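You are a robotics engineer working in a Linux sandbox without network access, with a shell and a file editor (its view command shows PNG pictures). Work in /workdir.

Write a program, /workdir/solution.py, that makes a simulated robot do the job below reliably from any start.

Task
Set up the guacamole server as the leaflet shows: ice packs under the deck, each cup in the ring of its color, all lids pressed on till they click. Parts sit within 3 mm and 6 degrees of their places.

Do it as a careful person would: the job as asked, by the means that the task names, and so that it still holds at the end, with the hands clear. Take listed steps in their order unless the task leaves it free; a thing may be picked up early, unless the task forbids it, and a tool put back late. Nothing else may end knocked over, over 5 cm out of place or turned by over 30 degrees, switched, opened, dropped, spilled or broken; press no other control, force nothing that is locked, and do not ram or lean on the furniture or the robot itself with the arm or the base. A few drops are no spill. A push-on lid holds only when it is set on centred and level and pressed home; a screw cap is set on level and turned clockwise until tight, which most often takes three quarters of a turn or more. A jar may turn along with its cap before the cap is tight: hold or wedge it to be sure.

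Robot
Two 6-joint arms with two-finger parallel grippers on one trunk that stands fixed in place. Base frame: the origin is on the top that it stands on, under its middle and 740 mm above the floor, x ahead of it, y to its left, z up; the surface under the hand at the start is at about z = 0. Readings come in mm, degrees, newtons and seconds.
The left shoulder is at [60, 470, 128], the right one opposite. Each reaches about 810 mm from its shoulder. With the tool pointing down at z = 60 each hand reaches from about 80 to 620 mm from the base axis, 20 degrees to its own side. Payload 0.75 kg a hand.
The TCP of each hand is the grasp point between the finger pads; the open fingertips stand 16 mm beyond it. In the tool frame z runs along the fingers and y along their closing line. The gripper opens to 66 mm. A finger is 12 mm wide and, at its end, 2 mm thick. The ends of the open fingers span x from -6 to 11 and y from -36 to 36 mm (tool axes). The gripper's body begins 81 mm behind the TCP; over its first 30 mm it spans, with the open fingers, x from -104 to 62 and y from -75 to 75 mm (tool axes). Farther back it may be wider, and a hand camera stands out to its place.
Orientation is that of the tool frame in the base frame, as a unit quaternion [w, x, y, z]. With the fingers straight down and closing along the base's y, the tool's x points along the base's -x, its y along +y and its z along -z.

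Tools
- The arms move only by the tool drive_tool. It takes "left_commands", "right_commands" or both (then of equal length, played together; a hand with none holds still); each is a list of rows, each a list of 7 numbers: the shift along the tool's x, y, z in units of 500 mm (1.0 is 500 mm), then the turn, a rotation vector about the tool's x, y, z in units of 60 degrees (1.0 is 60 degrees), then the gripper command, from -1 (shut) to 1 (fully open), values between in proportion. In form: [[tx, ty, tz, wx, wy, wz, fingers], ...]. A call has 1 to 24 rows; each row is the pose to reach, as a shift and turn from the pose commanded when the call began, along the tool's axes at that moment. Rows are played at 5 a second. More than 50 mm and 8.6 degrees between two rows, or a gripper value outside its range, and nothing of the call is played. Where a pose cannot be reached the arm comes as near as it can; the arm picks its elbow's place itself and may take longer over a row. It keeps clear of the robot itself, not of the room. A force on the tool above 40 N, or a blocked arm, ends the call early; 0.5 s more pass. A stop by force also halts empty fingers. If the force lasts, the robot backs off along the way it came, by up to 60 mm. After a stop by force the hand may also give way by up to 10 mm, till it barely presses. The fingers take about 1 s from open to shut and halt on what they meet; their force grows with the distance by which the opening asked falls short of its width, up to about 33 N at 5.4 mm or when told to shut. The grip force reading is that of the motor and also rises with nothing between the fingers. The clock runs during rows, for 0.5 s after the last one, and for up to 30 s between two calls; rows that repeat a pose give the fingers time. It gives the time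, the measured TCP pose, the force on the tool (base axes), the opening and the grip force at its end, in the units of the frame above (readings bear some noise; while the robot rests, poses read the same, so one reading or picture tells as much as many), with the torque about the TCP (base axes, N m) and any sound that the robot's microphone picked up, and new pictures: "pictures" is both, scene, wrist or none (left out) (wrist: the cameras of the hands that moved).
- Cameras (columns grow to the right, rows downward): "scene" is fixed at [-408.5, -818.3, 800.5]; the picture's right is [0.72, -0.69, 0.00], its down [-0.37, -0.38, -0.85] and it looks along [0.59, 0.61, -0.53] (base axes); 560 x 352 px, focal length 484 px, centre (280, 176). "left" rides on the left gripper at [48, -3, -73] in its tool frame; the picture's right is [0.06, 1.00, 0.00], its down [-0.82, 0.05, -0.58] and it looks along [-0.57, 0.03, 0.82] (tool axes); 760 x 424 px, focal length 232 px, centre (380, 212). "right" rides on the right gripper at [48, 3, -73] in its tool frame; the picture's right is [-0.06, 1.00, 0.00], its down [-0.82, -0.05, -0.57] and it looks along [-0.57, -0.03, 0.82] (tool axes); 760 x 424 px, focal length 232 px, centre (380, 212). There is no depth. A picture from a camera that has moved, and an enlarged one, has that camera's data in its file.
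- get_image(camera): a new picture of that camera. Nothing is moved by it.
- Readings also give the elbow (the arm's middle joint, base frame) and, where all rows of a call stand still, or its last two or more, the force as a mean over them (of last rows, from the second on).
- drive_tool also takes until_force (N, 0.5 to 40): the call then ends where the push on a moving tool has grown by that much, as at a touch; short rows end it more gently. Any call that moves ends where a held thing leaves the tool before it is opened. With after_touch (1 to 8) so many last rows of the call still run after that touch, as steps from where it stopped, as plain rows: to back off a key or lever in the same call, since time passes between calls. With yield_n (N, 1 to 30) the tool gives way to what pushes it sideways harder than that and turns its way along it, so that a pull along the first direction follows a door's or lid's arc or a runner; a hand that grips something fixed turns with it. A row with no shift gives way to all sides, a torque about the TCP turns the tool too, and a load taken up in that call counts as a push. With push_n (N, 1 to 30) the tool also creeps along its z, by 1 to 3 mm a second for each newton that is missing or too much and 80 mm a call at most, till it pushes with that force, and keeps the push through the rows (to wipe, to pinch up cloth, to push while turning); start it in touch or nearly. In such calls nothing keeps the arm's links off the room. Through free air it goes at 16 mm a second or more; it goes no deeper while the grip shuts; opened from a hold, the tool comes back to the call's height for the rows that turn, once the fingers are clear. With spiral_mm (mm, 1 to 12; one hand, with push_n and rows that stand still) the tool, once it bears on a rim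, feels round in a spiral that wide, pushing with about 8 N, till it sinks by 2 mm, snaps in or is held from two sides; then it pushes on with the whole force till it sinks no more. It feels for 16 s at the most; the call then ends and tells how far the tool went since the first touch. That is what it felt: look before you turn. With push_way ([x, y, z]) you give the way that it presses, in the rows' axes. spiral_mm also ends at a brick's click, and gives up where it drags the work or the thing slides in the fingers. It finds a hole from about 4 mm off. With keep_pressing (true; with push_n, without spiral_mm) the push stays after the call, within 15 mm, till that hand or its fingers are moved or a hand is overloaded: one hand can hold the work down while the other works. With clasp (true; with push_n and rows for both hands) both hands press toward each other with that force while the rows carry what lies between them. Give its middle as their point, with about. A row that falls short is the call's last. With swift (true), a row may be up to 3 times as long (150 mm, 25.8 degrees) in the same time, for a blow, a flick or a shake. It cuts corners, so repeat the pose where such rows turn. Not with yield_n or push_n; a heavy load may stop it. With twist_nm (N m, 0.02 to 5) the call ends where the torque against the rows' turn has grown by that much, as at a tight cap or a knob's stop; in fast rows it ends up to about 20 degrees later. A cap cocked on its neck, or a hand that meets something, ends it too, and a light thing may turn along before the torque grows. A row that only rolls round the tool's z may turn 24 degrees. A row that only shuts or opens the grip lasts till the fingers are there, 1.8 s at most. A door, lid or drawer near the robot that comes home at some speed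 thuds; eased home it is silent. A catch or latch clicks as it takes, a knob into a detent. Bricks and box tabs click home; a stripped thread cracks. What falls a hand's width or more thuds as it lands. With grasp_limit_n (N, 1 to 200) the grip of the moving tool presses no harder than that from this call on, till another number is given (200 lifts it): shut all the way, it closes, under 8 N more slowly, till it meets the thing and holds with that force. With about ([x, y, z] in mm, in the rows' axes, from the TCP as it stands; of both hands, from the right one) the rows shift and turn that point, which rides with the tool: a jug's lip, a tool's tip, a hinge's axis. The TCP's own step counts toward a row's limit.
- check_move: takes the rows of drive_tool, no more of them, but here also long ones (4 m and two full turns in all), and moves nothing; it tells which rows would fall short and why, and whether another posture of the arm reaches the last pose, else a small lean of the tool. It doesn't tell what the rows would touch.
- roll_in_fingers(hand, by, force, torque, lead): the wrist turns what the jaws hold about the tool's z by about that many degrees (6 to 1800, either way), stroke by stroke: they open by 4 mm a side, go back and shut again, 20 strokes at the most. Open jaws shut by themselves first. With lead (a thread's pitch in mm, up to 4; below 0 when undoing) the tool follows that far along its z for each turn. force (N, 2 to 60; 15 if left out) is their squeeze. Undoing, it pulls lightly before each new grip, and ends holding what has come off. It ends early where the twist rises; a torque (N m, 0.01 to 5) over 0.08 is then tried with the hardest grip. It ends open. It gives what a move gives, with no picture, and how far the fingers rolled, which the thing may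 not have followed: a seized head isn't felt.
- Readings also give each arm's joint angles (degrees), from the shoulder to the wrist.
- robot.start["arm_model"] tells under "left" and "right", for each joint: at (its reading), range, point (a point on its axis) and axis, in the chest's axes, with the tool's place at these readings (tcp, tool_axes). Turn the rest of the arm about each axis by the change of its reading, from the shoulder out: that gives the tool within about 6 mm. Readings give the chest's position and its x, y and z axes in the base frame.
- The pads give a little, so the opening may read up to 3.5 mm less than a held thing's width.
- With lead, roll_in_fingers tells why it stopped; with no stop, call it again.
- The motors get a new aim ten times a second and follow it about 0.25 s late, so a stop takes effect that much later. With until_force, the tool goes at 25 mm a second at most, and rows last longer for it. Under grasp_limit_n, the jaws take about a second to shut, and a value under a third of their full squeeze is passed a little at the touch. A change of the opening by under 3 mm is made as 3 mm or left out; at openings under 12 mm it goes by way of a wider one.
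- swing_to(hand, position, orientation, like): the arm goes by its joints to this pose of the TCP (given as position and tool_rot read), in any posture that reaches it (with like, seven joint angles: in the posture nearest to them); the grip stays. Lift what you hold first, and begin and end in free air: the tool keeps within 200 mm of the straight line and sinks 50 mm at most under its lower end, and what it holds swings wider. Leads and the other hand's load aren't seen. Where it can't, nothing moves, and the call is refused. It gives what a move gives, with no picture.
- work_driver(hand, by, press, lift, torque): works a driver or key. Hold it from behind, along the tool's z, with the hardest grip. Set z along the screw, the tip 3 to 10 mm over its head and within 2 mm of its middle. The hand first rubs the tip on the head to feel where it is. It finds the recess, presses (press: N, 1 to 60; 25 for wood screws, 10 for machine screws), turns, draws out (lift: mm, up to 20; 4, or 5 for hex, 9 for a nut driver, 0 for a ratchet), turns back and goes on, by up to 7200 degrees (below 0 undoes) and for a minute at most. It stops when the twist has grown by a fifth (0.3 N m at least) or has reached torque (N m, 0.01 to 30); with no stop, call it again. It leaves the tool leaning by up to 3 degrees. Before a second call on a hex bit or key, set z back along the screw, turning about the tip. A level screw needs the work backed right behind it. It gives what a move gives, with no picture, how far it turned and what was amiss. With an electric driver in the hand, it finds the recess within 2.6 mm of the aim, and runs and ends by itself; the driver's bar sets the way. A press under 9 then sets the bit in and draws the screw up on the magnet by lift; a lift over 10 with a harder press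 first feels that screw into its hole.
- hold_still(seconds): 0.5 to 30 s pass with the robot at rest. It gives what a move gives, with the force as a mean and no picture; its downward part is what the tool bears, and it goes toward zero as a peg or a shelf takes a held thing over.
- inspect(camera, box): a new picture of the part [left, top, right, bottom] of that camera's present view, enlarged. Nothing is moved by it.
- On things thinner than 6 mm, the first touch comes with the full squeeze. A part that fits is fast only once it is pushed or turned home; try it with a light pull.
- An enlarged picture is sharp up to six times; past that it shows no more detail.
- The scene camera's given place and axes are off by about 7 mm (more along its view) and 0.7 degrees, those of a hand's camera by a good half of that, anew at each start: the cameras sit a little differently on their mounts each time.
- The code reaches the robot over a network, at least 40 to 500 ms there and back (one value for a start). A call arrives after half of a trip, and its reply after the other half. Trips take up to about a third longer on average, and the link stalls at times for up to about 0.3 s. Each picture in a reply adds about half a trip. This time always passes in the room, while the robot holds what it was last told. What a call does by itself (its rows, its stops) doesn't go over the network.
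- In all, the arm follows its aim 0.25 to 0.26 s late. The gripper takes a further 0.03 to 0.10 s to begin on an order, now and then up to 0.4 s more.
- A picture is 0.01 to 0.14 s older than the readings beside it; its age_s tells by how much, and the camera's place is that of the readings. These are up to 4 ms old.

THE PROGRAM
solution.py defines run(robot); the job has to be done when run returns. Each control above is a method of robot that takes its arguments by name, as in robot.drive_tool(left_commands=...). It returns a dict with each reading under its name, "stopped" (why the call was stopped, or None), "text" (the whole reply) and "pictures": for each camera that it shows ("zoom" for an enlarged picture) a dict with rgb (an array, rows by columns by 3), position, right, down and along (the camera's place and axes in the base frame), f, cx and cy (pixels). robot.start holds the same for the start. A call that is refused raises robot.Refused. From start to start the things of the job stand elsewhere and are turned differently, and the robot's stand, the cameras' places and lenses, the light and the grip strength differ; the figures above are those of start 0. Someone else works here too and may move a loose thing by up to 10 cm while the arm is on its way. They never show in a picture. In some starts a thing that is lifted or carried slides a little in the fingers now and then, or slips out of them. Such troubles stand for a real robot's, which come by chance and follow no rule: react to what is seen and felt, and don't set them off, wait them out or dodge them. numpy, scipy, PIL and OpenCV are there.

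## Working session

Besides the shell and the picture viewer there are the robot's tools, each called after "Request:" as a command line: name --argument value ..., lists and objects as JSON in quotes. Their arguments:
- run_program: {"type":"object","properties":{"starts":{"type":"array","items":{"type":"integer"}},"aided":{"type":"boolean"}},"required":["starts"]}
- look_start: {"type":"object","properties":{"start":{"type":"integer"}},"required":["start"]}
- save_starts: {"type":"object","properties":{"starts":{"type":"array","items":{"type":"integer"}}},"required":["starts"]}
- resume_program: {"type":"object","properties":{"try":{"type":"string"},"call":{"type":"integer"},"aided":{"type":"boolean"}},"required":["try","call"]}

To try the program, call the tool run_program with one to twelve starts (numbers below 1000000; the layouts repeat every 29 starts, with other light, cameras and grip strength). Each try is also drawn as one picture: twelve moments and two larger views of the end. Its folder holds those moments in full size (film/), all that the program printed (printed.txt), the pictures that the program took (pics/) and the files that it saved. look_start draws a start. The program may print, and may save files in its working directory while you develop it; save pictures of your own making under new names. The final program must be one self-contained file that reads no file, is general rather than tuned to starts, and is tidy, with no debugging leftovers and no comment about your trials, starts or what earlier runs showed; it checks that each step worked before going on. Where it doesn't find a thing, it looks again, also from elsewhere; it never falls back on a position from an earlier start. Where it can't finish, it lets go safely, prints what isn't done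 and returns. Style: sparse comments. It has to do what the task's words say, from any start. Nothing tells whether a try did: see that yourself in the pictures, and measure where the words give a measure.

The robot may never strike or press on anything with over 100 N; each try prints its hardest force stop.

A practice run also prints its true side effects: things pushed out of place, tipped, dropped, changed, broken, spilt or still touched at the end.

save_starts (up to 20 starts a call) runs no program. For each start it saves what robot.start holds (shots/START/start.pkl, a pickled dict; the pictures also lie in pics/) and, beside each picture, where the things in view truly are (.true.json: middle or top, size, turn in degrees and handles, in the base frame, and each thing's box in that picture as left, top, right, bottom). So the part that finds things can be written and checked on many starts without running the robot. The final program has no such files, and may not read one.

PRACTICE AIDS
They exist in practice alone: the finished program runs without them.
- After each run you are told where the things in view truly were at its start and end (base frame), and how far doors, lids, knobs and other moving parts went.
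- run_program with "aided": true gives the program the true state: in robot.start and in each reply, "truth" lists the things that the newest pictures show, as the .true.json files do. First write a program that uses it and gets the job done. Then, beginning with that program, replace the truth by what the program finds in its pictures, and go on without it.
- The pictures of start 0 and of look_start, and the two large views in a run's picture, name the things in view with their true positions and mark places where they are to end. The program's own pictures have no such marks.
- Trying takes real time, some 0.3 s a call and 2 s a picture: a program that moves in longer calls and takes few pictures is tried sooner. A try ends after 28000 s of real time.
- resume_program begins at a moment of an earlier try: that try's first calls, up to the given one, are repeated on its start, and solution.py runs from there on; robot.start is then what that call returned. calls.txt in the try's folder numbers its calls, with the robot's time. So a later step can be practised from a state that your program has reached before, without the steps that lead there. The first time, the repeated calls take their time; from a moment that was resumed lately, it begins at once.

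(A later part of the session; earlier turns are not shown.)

Request:
run_program --starts '[1]' --aided true

```text
start 1: the program ran to its end; ended at 237 s after 114 calls; force stops 2, the hardest at 53 N; side effects: server ice1 is still touched; picture: runs/018_start1/film.png
truly, at the start (base frame, mm): ice tub middle [310.0, 39.0, 25.0], turned -89.0 degrees; ice pack middle [508.0, 390.0, 10.0], turned 146.0 degrees; ice pack middle [454.0, 216.0, 10.0], turned -3.0 degrees; cup deck middle [257.0, 319.0, 18.0], turned 130.0 degrees; green cup middle [465.0, 78.0, 23.0], turned -112.0 degrees; red cup middle [469.0, -149.0, 23.0], turned -3.0 degrees; purple cup middle [335.0, -283.0, 23.0], turned -99.0 degrees; yellow cup middle [299.0, -158.0, 23.0], turned 25.0 degrees; white cup middle [185.0, -234.0, 23.0], turned -13.0 degrees; cup lid middle [127.0, -73.0, 11.0], turned -78.0 degrees; cup lid middle [523.0, -385.0, 11.0], turned 38.0 degrees; cup lid middle [64.0, -209.0, 11.0], turned 49.0 degrees; cup lid middle [479.0, -20.0, 11.0], turned -80.0 degrees; cup lid middle [488.0, -252.0, 11.0], turned -48.0 degrees; guacamole server leaflet middle [641.0, 47.0, 133.0], turned -89.0 degrees; pit collar middle [342.0, -443.0, 12.0], turned -90.0 degrees
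truly, at the end (base frame, mm): ice tub middle [310.0, 39.0, 25.0], turned -89.0 degrees; ice pack middle [508.0, 390.0, 10.0], turned 146.0 degrees; ice pack middle [278.0, -470.0, 250.0], turned -89.0 degrees; cup deck middle [257.0, 319.0, 18.0], turned 130.0 degrees; green cup middle [465.0, 78.0, 23.0], turned -112.0 degrees; red cup middle [469.0, -149.0, 23.0], turned -3.0 degrees; purple cup middle [335.0, -283.0, 23.0], turned -99.0 degrees; yellow cup middle [299.0, -158.0, 23.0], turned 25.0 degrees; white cup middle [185.0, -234.0, 23.0], turned -13.0 degrees; cup lid middle [127.0, -73.0, 11.0], turned -78.0 degrees; cup lid middle [523.0, -385.0, 11.0], turned 38.0 degrees; cup lid middle [64.0, -209.0, 11.0], turned 49.0 degrees; cup lid middle [479.0, -20.0, 11.0], turned -80.0 degrees; cup lid middle [488.0, -252.0, 11.0], turned -48.0 degrees; tall glass middle [342.0, -530.0, 45.0], turned -90.0 degrees; pit collar middle [254.0, -443.0, 12.0], turned -90.0 degrees
Not done: the right hand was stopped: stopped in row 7 (right hand): the force on the tool passed its limit at 53 N (the readings are from after the stop); the commanded pose is now the measured one
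```

```bash
cd /workdir; grep -v 'miss \|route' runs/018_start1/log.txt | cut -c1-180
```

```text
[42 80s] sightings 101 [('pack', 13), ('red cup', 12), ('lid', 7), ('lid', 7), ('purple cup', 7), ('green cup', 7), ('yellow cup', 7), ('yellow ring', 7), ('lid', 6), ('white cup',
[51 121s] survey err [0.3 1.  0.8 0.6 1.  0.4 2.  0.9 1.2 0.5 0.6 0.6 1.1 1.8]
[51 121s] survey [('tub', [313.0, 42.0], 0.82), ('deck', [260.0, 323.0], 0.95), ('pack', [512.0, 393.0], 1.0), ('pack', [458.0, 219.0], 0.99), ('lid', [66.0, -206.0], 0.96), ('lid'
[51 121s] [-1.04 -0.63 -0.38  3.01 -2.55 -1.55 -6.75  1.52 -0.17  0.17  0.64  0.19 -0.08]
[51 121s] [-1.22 -0.52 -0.12  3.86  1.63  1.31  6.79 -1.49  2.01  0.12  0.5  -0.02  0.05]
[51 121s] plan pack [457.72 218.78] direct 11.83 best 11.83 left 0.0 False
[53 128s]   locate pack 1.0 [ 0.4 -0.2 -0.5 -0.   0.   0. ] err [ 0.8  0.3 -0.5] tilt 0 0.0
[58 137s] gripped pack 51.3 [ 0.12  0.22  0.22 -0.21 -0.09  0.09]
[61 139s]   in hand pack 0.8 [-0.9  0.1  0.2  0.1  0.2  0.2] err [ 0.1 -0.9 -1.2] tilt 1 0.8
[63 145s]   in hand pack 0.74 [-1.1  0.  -0.5 -0.1 -0.2 -0. ] err [-2.   0.2 -1.1] tilt 0 0.4
[63 145s]   base tub 0.83 [ 0.7  0.1  0.1  0.  -0.   0. ] err [0.4 0.  0.1] tilt 0 0.0
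[68 152s]   down pack [ 0.6 -0.8  2.8 -0.4  0.   0.3] F [ 3.7 -5.5 15.1]
[71 155s]   in hand pack 0.58 [ 9.8 -1.1  3.8  1.   8.6  1.1] err [ 6.3  0.7 -4.3] tilt 3 8.6
[71 155s]   base tub 0.96 [ 0.2 -0.3  0.2  0.  -0.  -0.1] err [ 0.6 -0.2  0.3] tilt 0 0.1
[76 162s]   down pack [ 0.6  0.4 -2.1  0.4 -0.5 -0.3] F [ 5.7 -8.5 11.3]
[82 172s]   locate tub 1.0 [-1.   0.6 -0.1  0.   0.   0.1] err [-0.4  0.4  0.2] tilt 0 0.1
[82 172s]   sits pack 0.75 [-5.2  0.1  0.9  2.2 -0.5  2. ] err [-0.8  0.5 -1.8] tilt 3 2.3
[82 172s] SITS pack 0.75 [-4.32 -0.48  1.06  2.18 -0.53  1.83]
[82 172s] plan pack [309.11 -13.52] direct 26.79 best 26.79 right 30.0 False
[85 180s]   locate pack 0.59 [-0.3 -0.3 -0.1  0.   0.1 -0.9] err [-1.1  0.2 -1.9] tilt 3 2.3
[85 180s]   locate2 pack 0.59 [-0.  -0.9 -0.  -2.2  0.6 -0.9] err [-0.8 -0.  -1.8] tilt 3 0.1
[90 189s] gripped pack 51.3 [-1.19  0.21 -1.56 -0.51  0.31  0.16]
[93 192s]   in hand pack 0.66 [17.5  0.1  7.6 -0.5  3.  -0.1] err [-19.5  -0.4   0.1] tilt 2 3.2
[96 202s]   in hand pack 0.87 [-0.4 -0.1  0.4  0.3 -3.4  0. ] err [19.   0.1 -1.9] tilt 3 3.4
[96 202s]   base tub 0.68 [ 0.1 -0.3  0.4  0.1  0.  -0. ] err [-0.2  0.   0.6] tilt 0 0.1
[101 209s]   down pack [ 4.4  1.  17.2  1.3 -0.3 -0.1] F [-1.3 -0.8 33.7]
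[104 213s]   in hand pack 0.62 [ -5.9   0.1  -0.3  -0.8 -24.6   0.5] err [18.9  0.6 -6.9] tilt 20 24.7
[104 213s]   base tub 0.61 [-0.1 -0.3  0.2  0.  -0.  -0.1] err [-0.3 -0.3  0.9] tilt 0 0.1
[108 220s]   TEXT stops so far: 1, the hardest at 40 N
[108 220s] stopped right stopped in row 6 (right hand): the force on the tool passed its limit at 40 N (the readings are from after the stop); the commanded pose is now the measure
[108 220s] TROUBLE the right hand was stopped: stopped in row 6 (right hand): the force on the tool passed its limit at 40 N (the readings are from after the stop); the commanded p
[109 221s]   TEXT stops so far: 1, the hardest at 40 N
[110 222s]   TEXT stops so far: 1, the hardest at 40 N
[111 227s]   TEXT stops so far: 1, the hardest at 40 N
[112 229s]   TEXT stops so far: 2, the hardest at 53 N
[112 229s] stopped right stopped in row 7 (right hand): the force on the tool passed its limit at 53 N (the readings are from after the stop); the commanded pose is now the measure
[113 234s]   TEXT stops so far: 2, the hardest at 53 N
[114 237s]   TEXT stops so far: 2, the hardest at 53 N
[114 237s] cpu 31.19
```

```bash
cd /workdir && cat build.sh && cat dev/p1_base.py && cat dev/p3_arm.py
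```

```text
#!/bin/bash
cd /workdir
if [ "$1" = final ]; then cat dev/p1_base.py dev/p3_arm.py dev/p2_vision.py dev/p2b_spot.py dev/p4_task.py | grep -v '#D$' > solution.py
else cat dev/p1_base.py dev/p3_arm.py dev/p2_vision.py dev/p2b_spot.py dev/p4_task.py dev/dbg.py > solution.py; fi
python -c "import ast;ast.parse(open('solution.py').read())" && wc -l solution.py
"""Sets up the guacamole server: ice packs, deck, cups and lids, in the leaflet's order.

Lengths are in mm, angles in degrees, poses are 4 x 4 matrices in the base frame.
"""
import collections
import functools
import itertools

import cv2
import numpy as np
from numpy.linalg import inv, norm
from scipy import ndimage

UP = np.array([0., 0., 1.])


class Trouble(Exception):
    """A step did not work."""


# ---------------------------------------------------------------- geometry

def frame(p=(0, 0, 0), R=None):
    T = np.eye(4)
    T[:3, 3] = p
    if R is not None:
        T[:3, :3] = R
    return T


def turn(x=0., y=0., z=0.):
    return cv2.Rodrigues(np.radians([float(x), y, z]))[0]


def turn_of(T):
    R = T[:3, :3]
    v = np.array([R[2, 1] - R[1, 2], R[0, 2] - R[2, 0], R[1, 0] - R[0, 1]]) / 2
    return v / max(norm(v), 1e-12) * np.degrees(np.arctan2(norm(v), (np.trace(R) - 1) / 2))


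def flat(x, y, z=0., yaw=0.):
    return frame((x, y, z), turn(z=yaw))


def apply(T, points):
    return np.asarray(points, float) @ T[:3, :3].T + T[:3, 3]


def nudged(T, step):
    return frame(T[:3, 3] + step[:3], turn(*step[3:]) @ T[:3, :3])


def offset(A, B):
    """The shift and turn that take pose B to pose A."""
    return np.concatenate([A[:3, 3] - B[:3, 3], turn_of(A[:3, :3] @ B[:3, :3].T)])


def between(A, B, shift, angle):
    """Poses from A (left out) to B, in steps of at most that shift and angle."""
    gap = offset(B, A)
    count = int(max(norm(gap[:3]) / shift, norm(gap[3:]) / angle)) + 1
    return [nudged(A, gap * (k + 1) / count) for k in range(count)]


def raised(T, dz):
    return frame(T[:3, 3] + dz * UP, T[:3, :3])


def bearing(v):
    return np.degrees(np.arctan2(v[1], v[0]))


def tilt_of(T):
    return np.degrees(np.arccos(np.clip(T[2, 2], -1, 1)))


def wrap(angle, period=360):
    return (angle + period / 2) % period - period / 2


def unit(v):
    return v / (norm(v, axis=-1, keepdims=True) + 1e-12)


def pointing(heading, lean=0.):
    """Fingers down, the camera looking toward heading, the tips leaning that way."""
    return turn(z=heading) @ turn(y=180 - lean)


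# ---------------------------------------------------------------- arms

SHOULDERS = {'left': np.array([60., 470., 128.]), 'right': np.array([60., -470., 128.])}
AXES = np.eye(3)[[2, 1, 1, 2, 1, 2]]
UPPER_ARM, FOREARM, HAND = np.array([60., 0., 300.]), 300., 199.7
LINKS = [0 * UP, UPPER_ARM, FOREARM * UP, 0 * UP, HAND * UP, 0 * UP]
JOINT_RANGE = np.array([[-150, -60, 24, -80, 12, -168], [150, 67, 165, 80, 120, 168]])
STIFFNESS = np.array([0.75, 4.6, 4., 0.18, 0.65, 0.18])  # N m per degree
LONGEST = 600.
FULL_OPENING = 66.


def forward(q):
    R, p = np.eye(3), np.zeros(3)
    for angle, axis, link in zip(q, AXES, LINKS):
        R = R @ turn(*(angle * axis))
        p = p + R @ link
    return frame(p, R)


def joint_rates(q, point):
    return np.array([offset(forward(q + e) @ frame(point), forward(q) @ frame(point)) for e in 0.01 * np.eye(6)]).T * 100


def backward(T):
    wrist = T[:3, 3] - HAND * T[:3, 2]
    span, upper = norm(wrist), norm(UPPER_ARM)
    kink = np.arctan2(UPPER_ARM[0], UPPER_ARM[2])
    bend = np.arccos(np.clip((span ** 2 - upper ** 2 - FOREARM ** 2) / (2 * upper * FOREARM), -1, 1))
    lift = np.arccos(wrist[2] / span) - np.arctan2(FOREARM * np.sin(bend), upper + FOREARM * np.cos(bend))
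    q = [bearing(wrist), np.degrees(lift - kink), np.degrees(bend + kink)]
    R = (turn(z=q[0]) @ turn(y=q[1] + q[2])).T @ T[:3, :3]
    return np.array(q + [bearing(R[:, 2]), tilt_of(R), bearing([-R[2, 0], R[2, 1]])])


class Arm:
    """One arm. Its poses are true ones: the readings corrected by the fitted errors."""

    def __init__(self, robot, hand):
        self.robot, self.hand, self.shoulder = robot, hand, SHOULDERS[hand]
        self.errors = np.zeros(13)  # six joint offsets, the foot's shift and tilt, the camera's tilt
        self.clicks = 0
        self.read(robot.start)
        self.command, self.goal, self.aimed = self.read_pose, self.pose, self.q
        self.synced = self.parked = False
        self.opening = FULL_OPENING
        self.mount = inv(self.read_pose) @ camera_pose(robot.start['pictures'][hand])
        self.casts = []
        self.way = np.zeros(6)
        self.trim = np.zeros(6)

    def read(self, reply):
        w, *v = reply[self.hand + '_tool_rot']
        spin = unit(np.array(v, float)) * 2 * np.degrees(np.arctan2(norm(v), w))
        self.read_pose = frame(reply[self.hand + '_position'], turn(*spin))
        self.q = backward(frame(-self.shoulder) @ self.read_pose)
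        self.width = reply[self.hand + '_gripper_width']
        self.force = np.array(reply[self.hand + '_ft_force'], float)
        self.reply = reply
        self.clicks += any('heard' in line and ('snap' in line or 'click' in line) for line in reply['text'].splitlines())

    def foot(self, errors):
        return frame(self.shoulder + errors[6:9], turn(*errors[9:11]))

    def pose_at(self, q, errors=None):
        errors = self.errors if errors is None else errors
        return self.foot(errors) @ forward(q + errors[:6])

    def camera_at(self, q, errors=None):
        errors = self.errors if errors is None else errors
        return self.pose_at(q, errors) @ frame(R=turn(*errors[11:])) @ self.mount

    @property
    def pose(self):
        return self.pose_at(self.q)

    def joints_for(self, T):
        return backward(inv(self.foot(self.errors)) @ T) - self.errors[:6]

    def leeway(self, T):
        """Degrees left to the nearest joint limit; below zero the pose is out of reach."""
        q = self.joints_for(T)
        return min((q - JOINT_RANGE[0]).min(), (JOINT_RANGE[1] - q).min())

    def aim(self, q, push):
        """The pose to command so that the soft, sticking joints rest at q and press down with push newtons."""
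        out = norm(forward(q)[:2, 3])
        sag = np.array([0, -0.0021 * out, -0.4, 0, 0, 0])
        friction = np.array([0.12, 0.0013 * out, 0.35, 0.17, 0.17, 0.2])
        give = -push * np.degrees(joint_rates(q, 16 * UP)[2]) / 1000 / STIFFNESS if push else 0
        return frame(self.shoulder) @ forward(q + sag + friction * self.way + give)

    def play(self, aims, **options):
        grip = float(np.clip(2 * self.opening / FULL_OPENING - 1, -1, 1))
        aims = [T for A, B in zip([self.command] + aims, aims) for T in between(A, B, 48, 7.4)]
        while aims:
            steps = [inv(self.command) @ T for T in aims[:24]]
            steps = list(itertools.takewhile(lambda D: norm(turn_of(D)) < 100, steps))
            part, aims = aims[:len(steps)], aims[len(steps):]
            rows = [[*(D[:3, 3] / 500).tolist(), *(turn_of(D) / 60).tolist(), grip] for D in steps]
            self.read(self.robot.drive_tool(**{self.hand + '_commands': rows}, **options))
            if self.reply['stopped']:
                log('stopped', self.hand, self.reply['stopped'])  #D
                self.command = self.nearest_on([self.command] + part)
                self.synced, self.goal, self.aimed = False, self.pose, self.q
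                raise Trouble(f'the {self.hand} hand was stopped: {self.reply["stopped"]}')
            self.command = part[-1]

    def nearest_on(self, path):
        line = [T for A, B in zip(path, path[1:]) for T in between(A, B, 1, 0.5)]
        return min(line, key=lambda T: norm(offset(T, self.read_pose) * [1, 1, 1, 3, 3, 3]))

    def follow(self, path, pace=40., **options):
        """Goes through a list of joint vectors at pace mm a row, easing in and out."""
        knots = [self.aimed] + [q + self.trim for q in path]
        qs = np.vstack([np.linspace(a, b, 8, endpoint=False) for a, b in zip(knots, knots[1:])] + [knots[-1]])
        poses = [forward(q) for q in qs]
        moves = np.array([offset(B, A) for A, B in zip(poses, poses[1:])])
        cost = np.maximum(norm(moves[:, :3], axis=1) / pace, norm(moves[:, 3:], axis=1) / 6.5) + 1e-9
        along = np.concatenate([[0], np.cumsum(cost)])
        speeds = np.ones(int(np.ceil(along[-1])))
        if len(speeds) > 2:
            speeds = np.concatenate([[0.35, 0.7], speeds[2:], [0.7, 0.35]])
        aims = []
        for s in np.cumsum(speeds) / speeds.sum() * along[-1]:
            q = np.array([np.interp(s, along, column) for column in qs.T])
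            self.way = np.clip(self.way * [0.5, 1, 1, 1, 1, 1] + (q - self.aimed) / 0.06, -1, 1)
            aims.append(self.aim(q, 0))
            self.aimed = q
        self.goal = self.pose_at(path[-1])
        self.play(aims, **options)

    def press(self, forces):
        self.play([self.aim(self.aimed, force) for force in forces])

    def line_to(self, T, start=None):
        return [self.joints_for(P) for P in between(self.goal if start is None else start, T, 20, 20)]

    def move(self, T, pace=20., **options):
        self.follow(self.line_to(T), pace, **options)

    def within_reach(self, T):
        """The pose, drawn in toward the shoulder as far as needed."""
        wrist = T[:3, 3] - HAND * T[:3, 2] - self.foot(self.errors)[:3, 3]
        excess = norm(wrist[:2]) - np.sqrt(LONGEST ** 2 - wrist[2] ** 2)
        return frame(-max(excess, 0) * unit(wrist * [1, 1, 0])) @ T

    def route(self, T, height, bulge=0.):
        """Poses across from here to above T, no lower than height, bowed away from the shoulder by bulge."""
        A, B = self.goal, T
        poses = []
        for t, q in zip(np.linspace(0, 1, 15), np.linspace(self.joints_for(A), self.joints_for(B), 15)):
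            p = (1 - t) * A[:3, 3] + t * B[:3, 3]
            p += bulge * np.sin(np.pi * t) * unit((p - self.shoulder) * [1, 1, 0])
            poses.append(self.within_reach(frame((*p[:2], max(p[2], height)), self.pose_at(q)[:3, :3])))
        return poses

    def travel(self, poses, pace=40.):
        self.trim = np.zeros(6)
        self.follow([q for A, B in zip([self.goal] + poses, poses) for q in self.line_to(B, A)], pace)

    def lower(self, T, point, heights):
        """Steps down toward T and returns how far the point (tool axes) is beside its line.

        The big joints never reverse on the way; the light wrist joints take out what is amiss.
        """
        for height in heights:
            self.move(raised(T, height), 4)
            miss = offset(self.goal @ frame(point), self.pose @ frame(point))
            rates = joint_rates(self.q, point)
            means = np.column_stack([np.linalg.pinv(rates)[:, 2], np.eye(6)[:, 3:]])
            change = means @ np.linalg.solve((rates @ means)[[0, 1, 2, 5]], miss[[0, 1, 2, 5]] * [.5, .5, .3, .5])
            self.trim = np.clip(self.trim + change, -2, 2)
            log('     miss', height, miss)  #D
        return miss

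    def sync(self):
        """After a stop the commanded pose is only roughly known; a swing in free air sets it."""
        if not self.synced:
            T = raised(self.read_pose, 5)
            spin = cv2.Rodrigues(T[:3, :3].copy())[0].ravel()
            quaternion = np.append(np.cos(norm(spin) / 2), np.sin(norm(spin) / 2) * unit(spin))
            try:
                self.read(self.robot.swing_to(hand=self.hand, position=T[:3, 3].tolist(),
                                              orientation=quaternion.tolist(),
                                              like=self.reply[self.hand + '_joint angles']))
            except self.robot.Refused:
                log('sync refused')  #D
                return
            self.command, self.synced, self.goal, self.aimed = T, True, self.pose, self.q

    def grip(self, opening, rows=3, **options):
        self.opening = opening
        self.play([self.command] * rows, **options)

    def look(self):
        self.play([self.command], pictures='wrist')
        if self.hand not in self.reply['pictures']:
            return Shot(self, self.robot.get_image(camera=self.hand)['pictures'][self.hand])
        return Shot(self, self.reply['pictures'][self.hand])
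```

```bash
cd /workdir && cat dev/p2_vision.py
```

```text
# ---------------------------------------------------------------- pictures

FINGER_HULLS = [np.array([(8.5, 0, 16), (8.5, 2.5, 16), (-2, 0, 16), (-28, 7, -57), (19, 24, -33), (19, 6, -38)]),
                np.array([(25, 7, -44), (25, 25, -42), (25.5, 29, -47), (22, 30, -56), (15, 34, -69), (-28, 7, -57),
                          (-20, 7, -72)])]
# hue, its tolerance, least and greatest saturation
HUES = {'red': (1, 9, .35, 1), 'brown': (18, 7, .22, 1), 'yellow': (44, 7, .42, 1), 'green': (100, 35, .22, 1),
        'blue': (212, 8, .35, 1), 'purple': (298, 38, .12, 1), 'cream': (48, 15, .05, .26)}


def camera_pose(picture):
    U, _, V = np.linalg.svd(np.column_stack([picture['right'], picture['down'], picture['along']]))
    return frame(picture['position'], U @ V)


def sample(image, pixels, how=cv2.INTER_LINEAR):
    return cv2.remap(image, np.clip(pixels, -9, 9999).astype(np.float32), None, how)


def blur(image, sigma):
    return cv2.GaussianBlur(image.astype(np.float32), (0, 0), sigma)


class Shot:
    """A picture of a hand camera, with the posture it was taken in."""

    def __init__(self, arm, picture):
        self.arm, self.q, self.width = arm, arm.q, arm.width
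        self.f, self.centre = picture['f'], np.array([picture['cx'], picture['cy']]) - 0.5
        self.image = blur(np.asarray(picture['rgb']), 0.7)
        self.update()
        shades = self.image[self.free > 0][::5]
        light = np.median(shades[shades.min(1) >= np.percentile(shades.min(1), 60)], axis=0)
        arm.casts.append(light / light.mean())
        self.white = np.median(arm.casts[:9], axis=0) * light.mean()

    def colours(self):
        hue, saturation, value = cv2.split(cv2.cvtColor((self.image / self.white).astype(np.float32), cv2.COLOR_RGB2HSV))
        masks = {name: (abs(wrap(hue - middle)) < spread) & (saturation > least) & (saturation <= most)
                 for name, (middle, spread, least, most) in HUES.items()}
        masks['cream'] &= value > 0.5
        masks.update(grey=(saturation < 0.06) & (value > 0.6), white=(saturation < 0.1) & (value > 0.8),
                     dark=(saturation < 0.2) & (value < 0.68))
        masks['edge'] = np.hypot(*np.gradient(np.log(blur(self.image.mean(2), 1.2) + 10))) > 0.013
        masks['plain'] = masks['grey'] & ~masks['edge']
        return masks

    def update(self):
        self.pose = self.arm.camera_at(self.q)
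        fingers = np.zeros(self.image.shape[:2], np.uint8)
        for side, hull in itertools.product((-1, 1), FINGER_HULLS):
            corners = self.project((hull + [0, self.width / 2, 0]) * [1, side, 1], self.arm.mount)
            cv2.fillConvexPoly(fingers, cv2.convexHull(np.clip(corners, -9000, 9000).astype(np.int32)), 1)
        self.free = cv2.erode(1 - fingers, np.ones((7, 7)), borderValue=0)

    def project(self, points, pose=None):
        pose = self.pose if pose is None else pose
        seen = (points - pose[:3, 3]) @ pose[:3, :3]
        return seen[..., :2] / np.maximum(seen[..., 2:], 1) * self.f + self.centre

    def shows(self, points):
        return sample(self.free, self.project(points)[None], cv2.INTER_NEAREST)[0] > 0

    def across(self, edges):
        """Pixels of the edge points, and unit steps across the edges toward their inside."""
        points, along, inward = edges[:, 0], edges[:, 1], edges[:, 2]
        pixels = self.project(points)
        normals = unit(self.project(points + 0.2 * along) - pixels)[:, ::-1] * [-1, 1]
        sides = ((self.project(points + 0.2 * inward) - pixels) * normals).sum(1)
        return pixels, normals * np.where(sides < 0, -1, 1)[:, None]

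    def misses(self, edges, reach, least=8):
        """For each edge point: pixels to the edge in the picture (nan if none), and pixels per mm of shift."""
        pixels, normals = self.across(edges)
        steps = np.arange(-reach - 1.5, reach + 1.51, 0.5)
        lines = pixels[:, None] + steps[:, None] * normals[:, None]
        aside = (normals[:, ::-1] * [-1, 1])[:, None]
        shades = sum(sample(self.image, lines + k * aside, cv2.INTER_CUBIC) for k in (-1, 0, 1)) / 3
        change = shades[:, 4:] - shades[:, :-4]
        strength = norm(change, axis=2)
        fitting = np.einsum('nkc,nc->nk', change / (shades[:, 2:-2] + 15), edges[:, 3]) >= 0
        fitting &= sample(self.free, lines[:, 2:-2], cv2.INTER_NEAREST) > 0
        inner = strength[:, 1:-1]
        peaks = (inner >= strength[:, :-2]) & (inner > strength[:, 2:]) & fitting[:, 1:-1]
        score = peaks * (inner > least) * np.sqrt(inner)
        score = score * np.exp(-0.5 * (steps[3:-3] / reach) ** 2)
        best = score.argmax(1)
        a, b, c = (strength[np.arange(len(best)), best + k] for k in range(3))
        miss = steps[best + 3] + 0.25 * (a - c) / np.minimum(a - 2 * b + c, -1e-6)
        rates = ((self.project(edges[:, :1] + 0.01 * np.eye(3)) - pixels[:, None]) * normals[:, None]).sum(2) * 100
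        return np.where(score.max(1) > 0, miss, np.nan), rates


# ---------------------------------------------------------------- the parts and their outlines

SIZES = {'tub': (230, 166, 50), 'deck': (230, 166, 12), 'pack': (52, 130, 20), 'cup': (57, 57, 46), 'lid': (64, 64, 9)}
RADII = {'tub': 140, 'deck': 142, 'pack': 70, 'cup': 29, 'lid': 32, 'ring': 33}
RINGS = {'purple': (72, 46), 'red': (-72, 46), 'green': (0, 46), 'white': (72, -33), 'yellow': (-72, -33)}
TINTS = {'purple': (0, -1, 1), 'red': (2, -1, -1), 'green': (-1, 2, -1), 'white': (0, 0, 0), 'yellow': (1, 1, -2)}
DARKER = (-1, -1, -1)
FINGER_EDGES = [((8.73, 2.78, 15.37), (16.97, 20.11, -24.99), (-1, 0, 0), 16),
                ((4.81, -0.06, 16.12), (-0.04, -0.12, 15.99), (0, 1, 0), 3),
                ((-2.34, 0.29, 12.46), (-24.68, 6.54, -48.61), (0, 1, 0), 16),
                ((24.87, 17.44, -42.7), (25.0, 23.42, -42.24), (-1, 0, -1), 5),
                ((16.45, 7.68, -55.16), (7.14, 7.52, -55.23), (0, 0, -1), 6),
                ((9.29, 7.4, -41.41), (7.11, 6.26, -30.06), (1, 1, 0), 6)]


def edge_points(points, along, inward, contrast):
    """For each point of an edge: place, direction, way to the inside, and how the colour changes that way."""
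    return np.stack(np.broadcast_arrays(points, along, inward, contrast), axis=1)


def line(a, b, inward, count, contrast):
    return edge_points(np.linspace(a, b, count), unit(np.subtract(b, a)), inward, contrast)


def circle(centre, radius, count, contrast):
    angles = np.linspace(0, 2 * np.pi, count, endpoint=False)
    out = np.column_stack([np.cos(angles), np.sin(angles), 0 * angles])
    return edge_points(centre + radius * out, np.cross(UP, out), -out, contrast)


def slant(edges, eye):
    """Above zero where the eye looks at an edge from over its inside."""
    rays = eye - edges[:, 0]
    return (rays * edges[:, 2]).sum(1) / rays[:, 2]


def box_outline(half, top, rounding, eye, contrast):
    sides = []
    for k, sign in itertools.product((0, 1), (-1, 1)):
        out, along = sign * np.eye(3)[k], (half[1 - k] - 10) * np.eye(3)[1 - k]
        if eye @ out < half[k]:
            axis = (half[k] - rounding) * out + (top - rounding) * UP
            normal = unit((eye - axis) @ UP * out - (eye - axis) @ out * UP)
            middle = axis + rounding * normal
            sides.append(line(middle - along, middle + along, -normal, 24, contrast))
    return np.vstack(sides)


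def placed(T, edges):
    edges = edges.copy()
    edges[:, :3] = edges[:, :3] @ T[:3, :3].T
    edges[:, 0] += T[:3, 3]
    return edges


class Thing:
    """A part; the origin of its pose is the middle of its foot."""

    def __init__(self, kind, pose, colour=None):
        self.kind, self.colour = kind, colour
        self.base, self.on_base = None, pose
        self.radius = RADII[kind]
        self.name = f'{colour} {kind}' if colour else kind

    @property
    def pose(self):
        return self.base.pose @ self.on_base if self.base else self.on_base

    @pose.setter
    def pose(self, T):
        self.on_base = inv(self.base.pose) @ T if self.base else T

    def ride_on(self, base):
        """From now on the part moves with that part or arm; with None it stands free."""
        self.base, self.pose = base, self.pose

    @property
    def place(self):
        return self.pose[:2, 3]

    def outline(self, eye):
        if self.kind == 'tub':
            return box_outline((115.1, 83.1), 49.8, 1, eye, (0, -1, -1))
        if self.kind == 'pack':
            return box_outline((26, 65), 20, 2.5, eye, (-2, 0, 1))
        if self.kind == 'deck':
            rings = [circle((*RINGS[colour], 12), 33, 32, np.add(TINTS[colour], 0.3)) for colour in RINGS]
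            return np.vstack(rings + [box_outline((114.8, 82.8), 12, 0, eye, DARKER)])
        if self.kind == 'cup':
            rim, band = (circle((0, 0, z), 28.1, 48, TINTS[self.colour]) for z in (45.8, 26.3))
            mouth = circle((0, 0, 46), 25.2, 48 * (self.colour == 'white'), DARKER)
            return np.vstack([rim[slant(rim, eye) > 0], band[abs(slant(band, eye) + 0.14) < 0.14], mouth])
        top, foot = (circle((0, 0, z), radius, 48, DARKER) for z, radius in ((8.5, 31.5), (0.5, 31.8)))
        knob = circle((0, 0, 20.2), 7.8, 24, (2, 1, -1))
        return np.vstack([top[slant(top, eye) > 0], foot[slant(foot, eye) < 0], knob[slant(knob, eye) > 0]])

    def hull(self, margin=0.):
        """Points round the part's foot and top."""
        *half, top = SIZES[self.kind] / np.array([2, 2, 1])
        ring = circle((0, 0, 0), 1, 32, DARKER)[:, 0]
        if self.kind in SYMMETRY:
            ring /= abs(ring).max(1, keepdims=True)
        ring[:, :2] *= np.add(half, margin)
        return apply(self.pose, np.vstack([ring, ring + top * UP]))

    def gap(self, points):
        """About how far the points are outside the part."""
        x, y, z = np.moveaxis(apply(inv(self.pose), points), -1, 0)
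        out = np.hypot(x, y)

        def block(half_x, half_y, top, middle=0):
            return np.max([abs(x) - half_x, abs(y - middle) - half_y, z - top], axis=0)

        if self.kind == 'tub':
            gap = np.maximum(block(115, 83, 50), -block(111, 79, 500))
        elif self.kind == 'deck':
            holes = np.max([25 - np.hypot(x - u, y - v) for u, v in RINGS.values()], axis=0)
            gap = np.minimum(np.max([block(115, 83, 12), holes, 8 - z], axis=0), block(6, 23, 35, -32))
        elif self.kind == 'pack':
            gap = block(26, 65, 20)
        elif self.kind == 'cup':
            gap = np.maximum(out - np.where(z > 26, 28.3, 22), z - 46)
        else:
            gap = np.minimum(np.maximum(out - 32, z - 9), np.maximum(out - 8, z - 21))
        return np.maximum(gap, -z)

    def edges_in(self, shot, others=()):
        eye = shot.pose[:3, 3]
        edges = placed(self.pose, self.outline(apply(inv(self.pose), eye)))
        edges = edges[shot.shows(edges[:, 0])]
        for other in others:
            if other is not self and norm(other.place - self.place) < other.radius + self.radius + 40:
                rays = edges[:, :1] + np.arange(3, 120, 2.5)[:, None] * unit(eye - edges[:, :1])
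                edges = edges[(other.gap(rays) > 0.8).all(1)]
        return edges


# ---------------------------------------------------------------- fitting

def equations(shot, edges, reach, about, least=8):
    """Weighted linear equations for the shift and turn that bring the edges onto the picture's."""
    if not len(edges):
        return np.zeros((0, 6)), np.zeros(0)
    miss, rates = shot.misses(edges, reach, least)
    found = ~np.isnan(miss)
    rows = np.hstack([rates, np.radians(np.cross(edges[:, 0] - about, rates))])[found]
    weights = 1 / np.sqrt(1 + (miss[found] * 4 / reach) ** 2) / 0.7
    return rows * weights[:, None], miss[found] * weights


def support(thing, shots, others=()):
    """The share of the part's outline that the pictures bear out."""
    outlines = [(shot, thing.edges_in(shot, others)) for shot in shots]
    hits = [hit for shot, edges in outlines if len(edges) for hit in abs(shot.misses(edges, 2)[0]) < 1]
    return sum(hits) / max(len(hits), 14)


def fit(thing, shots, spread, others=(), pivot=None, reaches=(9, 7, 5, 4, 3, 2, 2)):
    """Moves the part onto its edges in the pictures; spread tells how freely, in the pivot's axes."""
    pivot = thing.pose if pivot is None else pivot
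    on_pivot, axes, step = inv(pivot) @ thing.pose, np.kron(np.eye(2), pivot[:3, :3]), np.zeros(6)
    prior = axes @ np.diag(np.array(spread, float) ** -2) @ axes.T
    for reach in reaches:
        parts = [equations(shot, thing.edges_in(shot, others), reach, pivot[:3, 3] + step[:3]) for shot in shots]
        A, b = np.vstack([rows for rows, _ in parts]), np.concatenate([miss for _, miss in parts])
        step += np.linalg.solve(A.T @ A + prior, A.T @ b - prior @ step)
        thing.pose = nudged(pivot, step) @ on_pivot
    return support(thing, shots, others)


def fit_mount(shot):
    """Finds where the camera sits on the hand from the outline of the open fingers."""
    arm, half = shot.arm, np.array([0, shot.width / 2, 0])
    edges = np.vstack([line((a + half) * side, (b + half) * side, inward * side, count, DARKER)
                       for a, b, inward, count in FINGER_EDGES for side in np.array([[1, 1, 1], [1, -1, 1]])])
    shot.pose, shot.free = arm.mount, np.ones_like(shot.free)
    shifts = np.array(list(itertools.product(np.arange(-10.5, 11, 1.5), repeat=3)))
    pixels, normals = shot.project(edges[:, 0] + shifts[:, None]), shot.across(edges)[1]
    dark = blur(np.clip((85 - shot.image.max(2)) / 30, 0, 1), 3)
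    score = (sample(dark, pixels + 4 * normals) - sample(dark, pixels - 4 * normals)).sum(1)
    step = np.append(shifts[score.argmax()], [0, 0, 0])
    prior = np.diag(np.array([4, 4, 4, .3, .3, .3]) ** -2)
    for reach in (9, 6, 4, 3, 2, 2):
        A, b = equations(shot, placed(nudged(frame(), step), edges), reach, step[:3], 50)
        step += np.linalg.solve(A.T @ A + prior, A.T @ b - prior @ step)
    arm.mount = inv(nudged(frame(), step)) @ arm.mount
    shot.update()


ERROR_SPREAD = np.array([1, 1, 1, 3, 3, 3, 7, 7, 2, .4, .4, .3, .3])
SHOT_SPREAD = np.array([.2, .2, .2, .06, .06, .06])


def adjust(arms, shots, things, measure, loose=30.):
    """One least-squares step for the arms' errors and the places of things that stand on the table."""
    size = len(ERROR_SPREAD)
    prior = np.concatenate([np.tile(ERROR_SPREAD, len(arms)), np.full(3 * len(things), loose)]) ** -2
    H = np.diag(prior)
    g = -prior * np.concatenate([arm.errors for arm in arms] + [np.zeros(3 * len(things))])
    for shot in shots:
        arm, eye = shot.arm, shot.pose[:3, 3]
        blocks = [measure(shot, thing) for thing in things]
        A, b = np.vstack([rows for rows, _ in blocks]), np.concatenate([miss for _, miss in blocks])
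        J, first = np.zeros((len(b), len(g))), size * arms.index(arm)
        J[:, first:first + size] = -A @ np.array([offset(arm.camera_at(shot.q, arm.errors + e), shot.pose)
                                                  for e in 0.01 * np.eye(size)]).T * 100
        row = 0
        for k, (thing, (rows, _)) in enumerate(zip(things, blocks)):
            spin = rows[:, 5] + np.radians(np.cross(eye - thing.pose[:3, 3], rows[:, :3])[:, 2])
            first = size * len(arms) + 3 * k
            J[row:row + len(rows), first:first + 3] = np.column_stack([rows[:, :2], spin])
            row += len(rows)
        slack = J.T @ A @ inv(A.T @ A + np.diag(SHOT_SPREAD ** -2)) @ A.T
        H += (J.T - slack) @ J
        g += (J.T - slack) @ b
    step = np.linalg.solve(H, g)
    for arm, change in zip(arms, step[:size * len(arms)].reshape(-1, size)):
        arm.errors = arm.errors + change
    for thing, (x, y, yaw) in zip(things, step[size * len(arms):].reshape(-1, 3)):
        thing.pose = nudged(thing.pose, np.array([x, y, 0, 0, 0, yaw]))
    for shot in shots:
        shot.pose = shot.arm.camera_at(shot.q)
```

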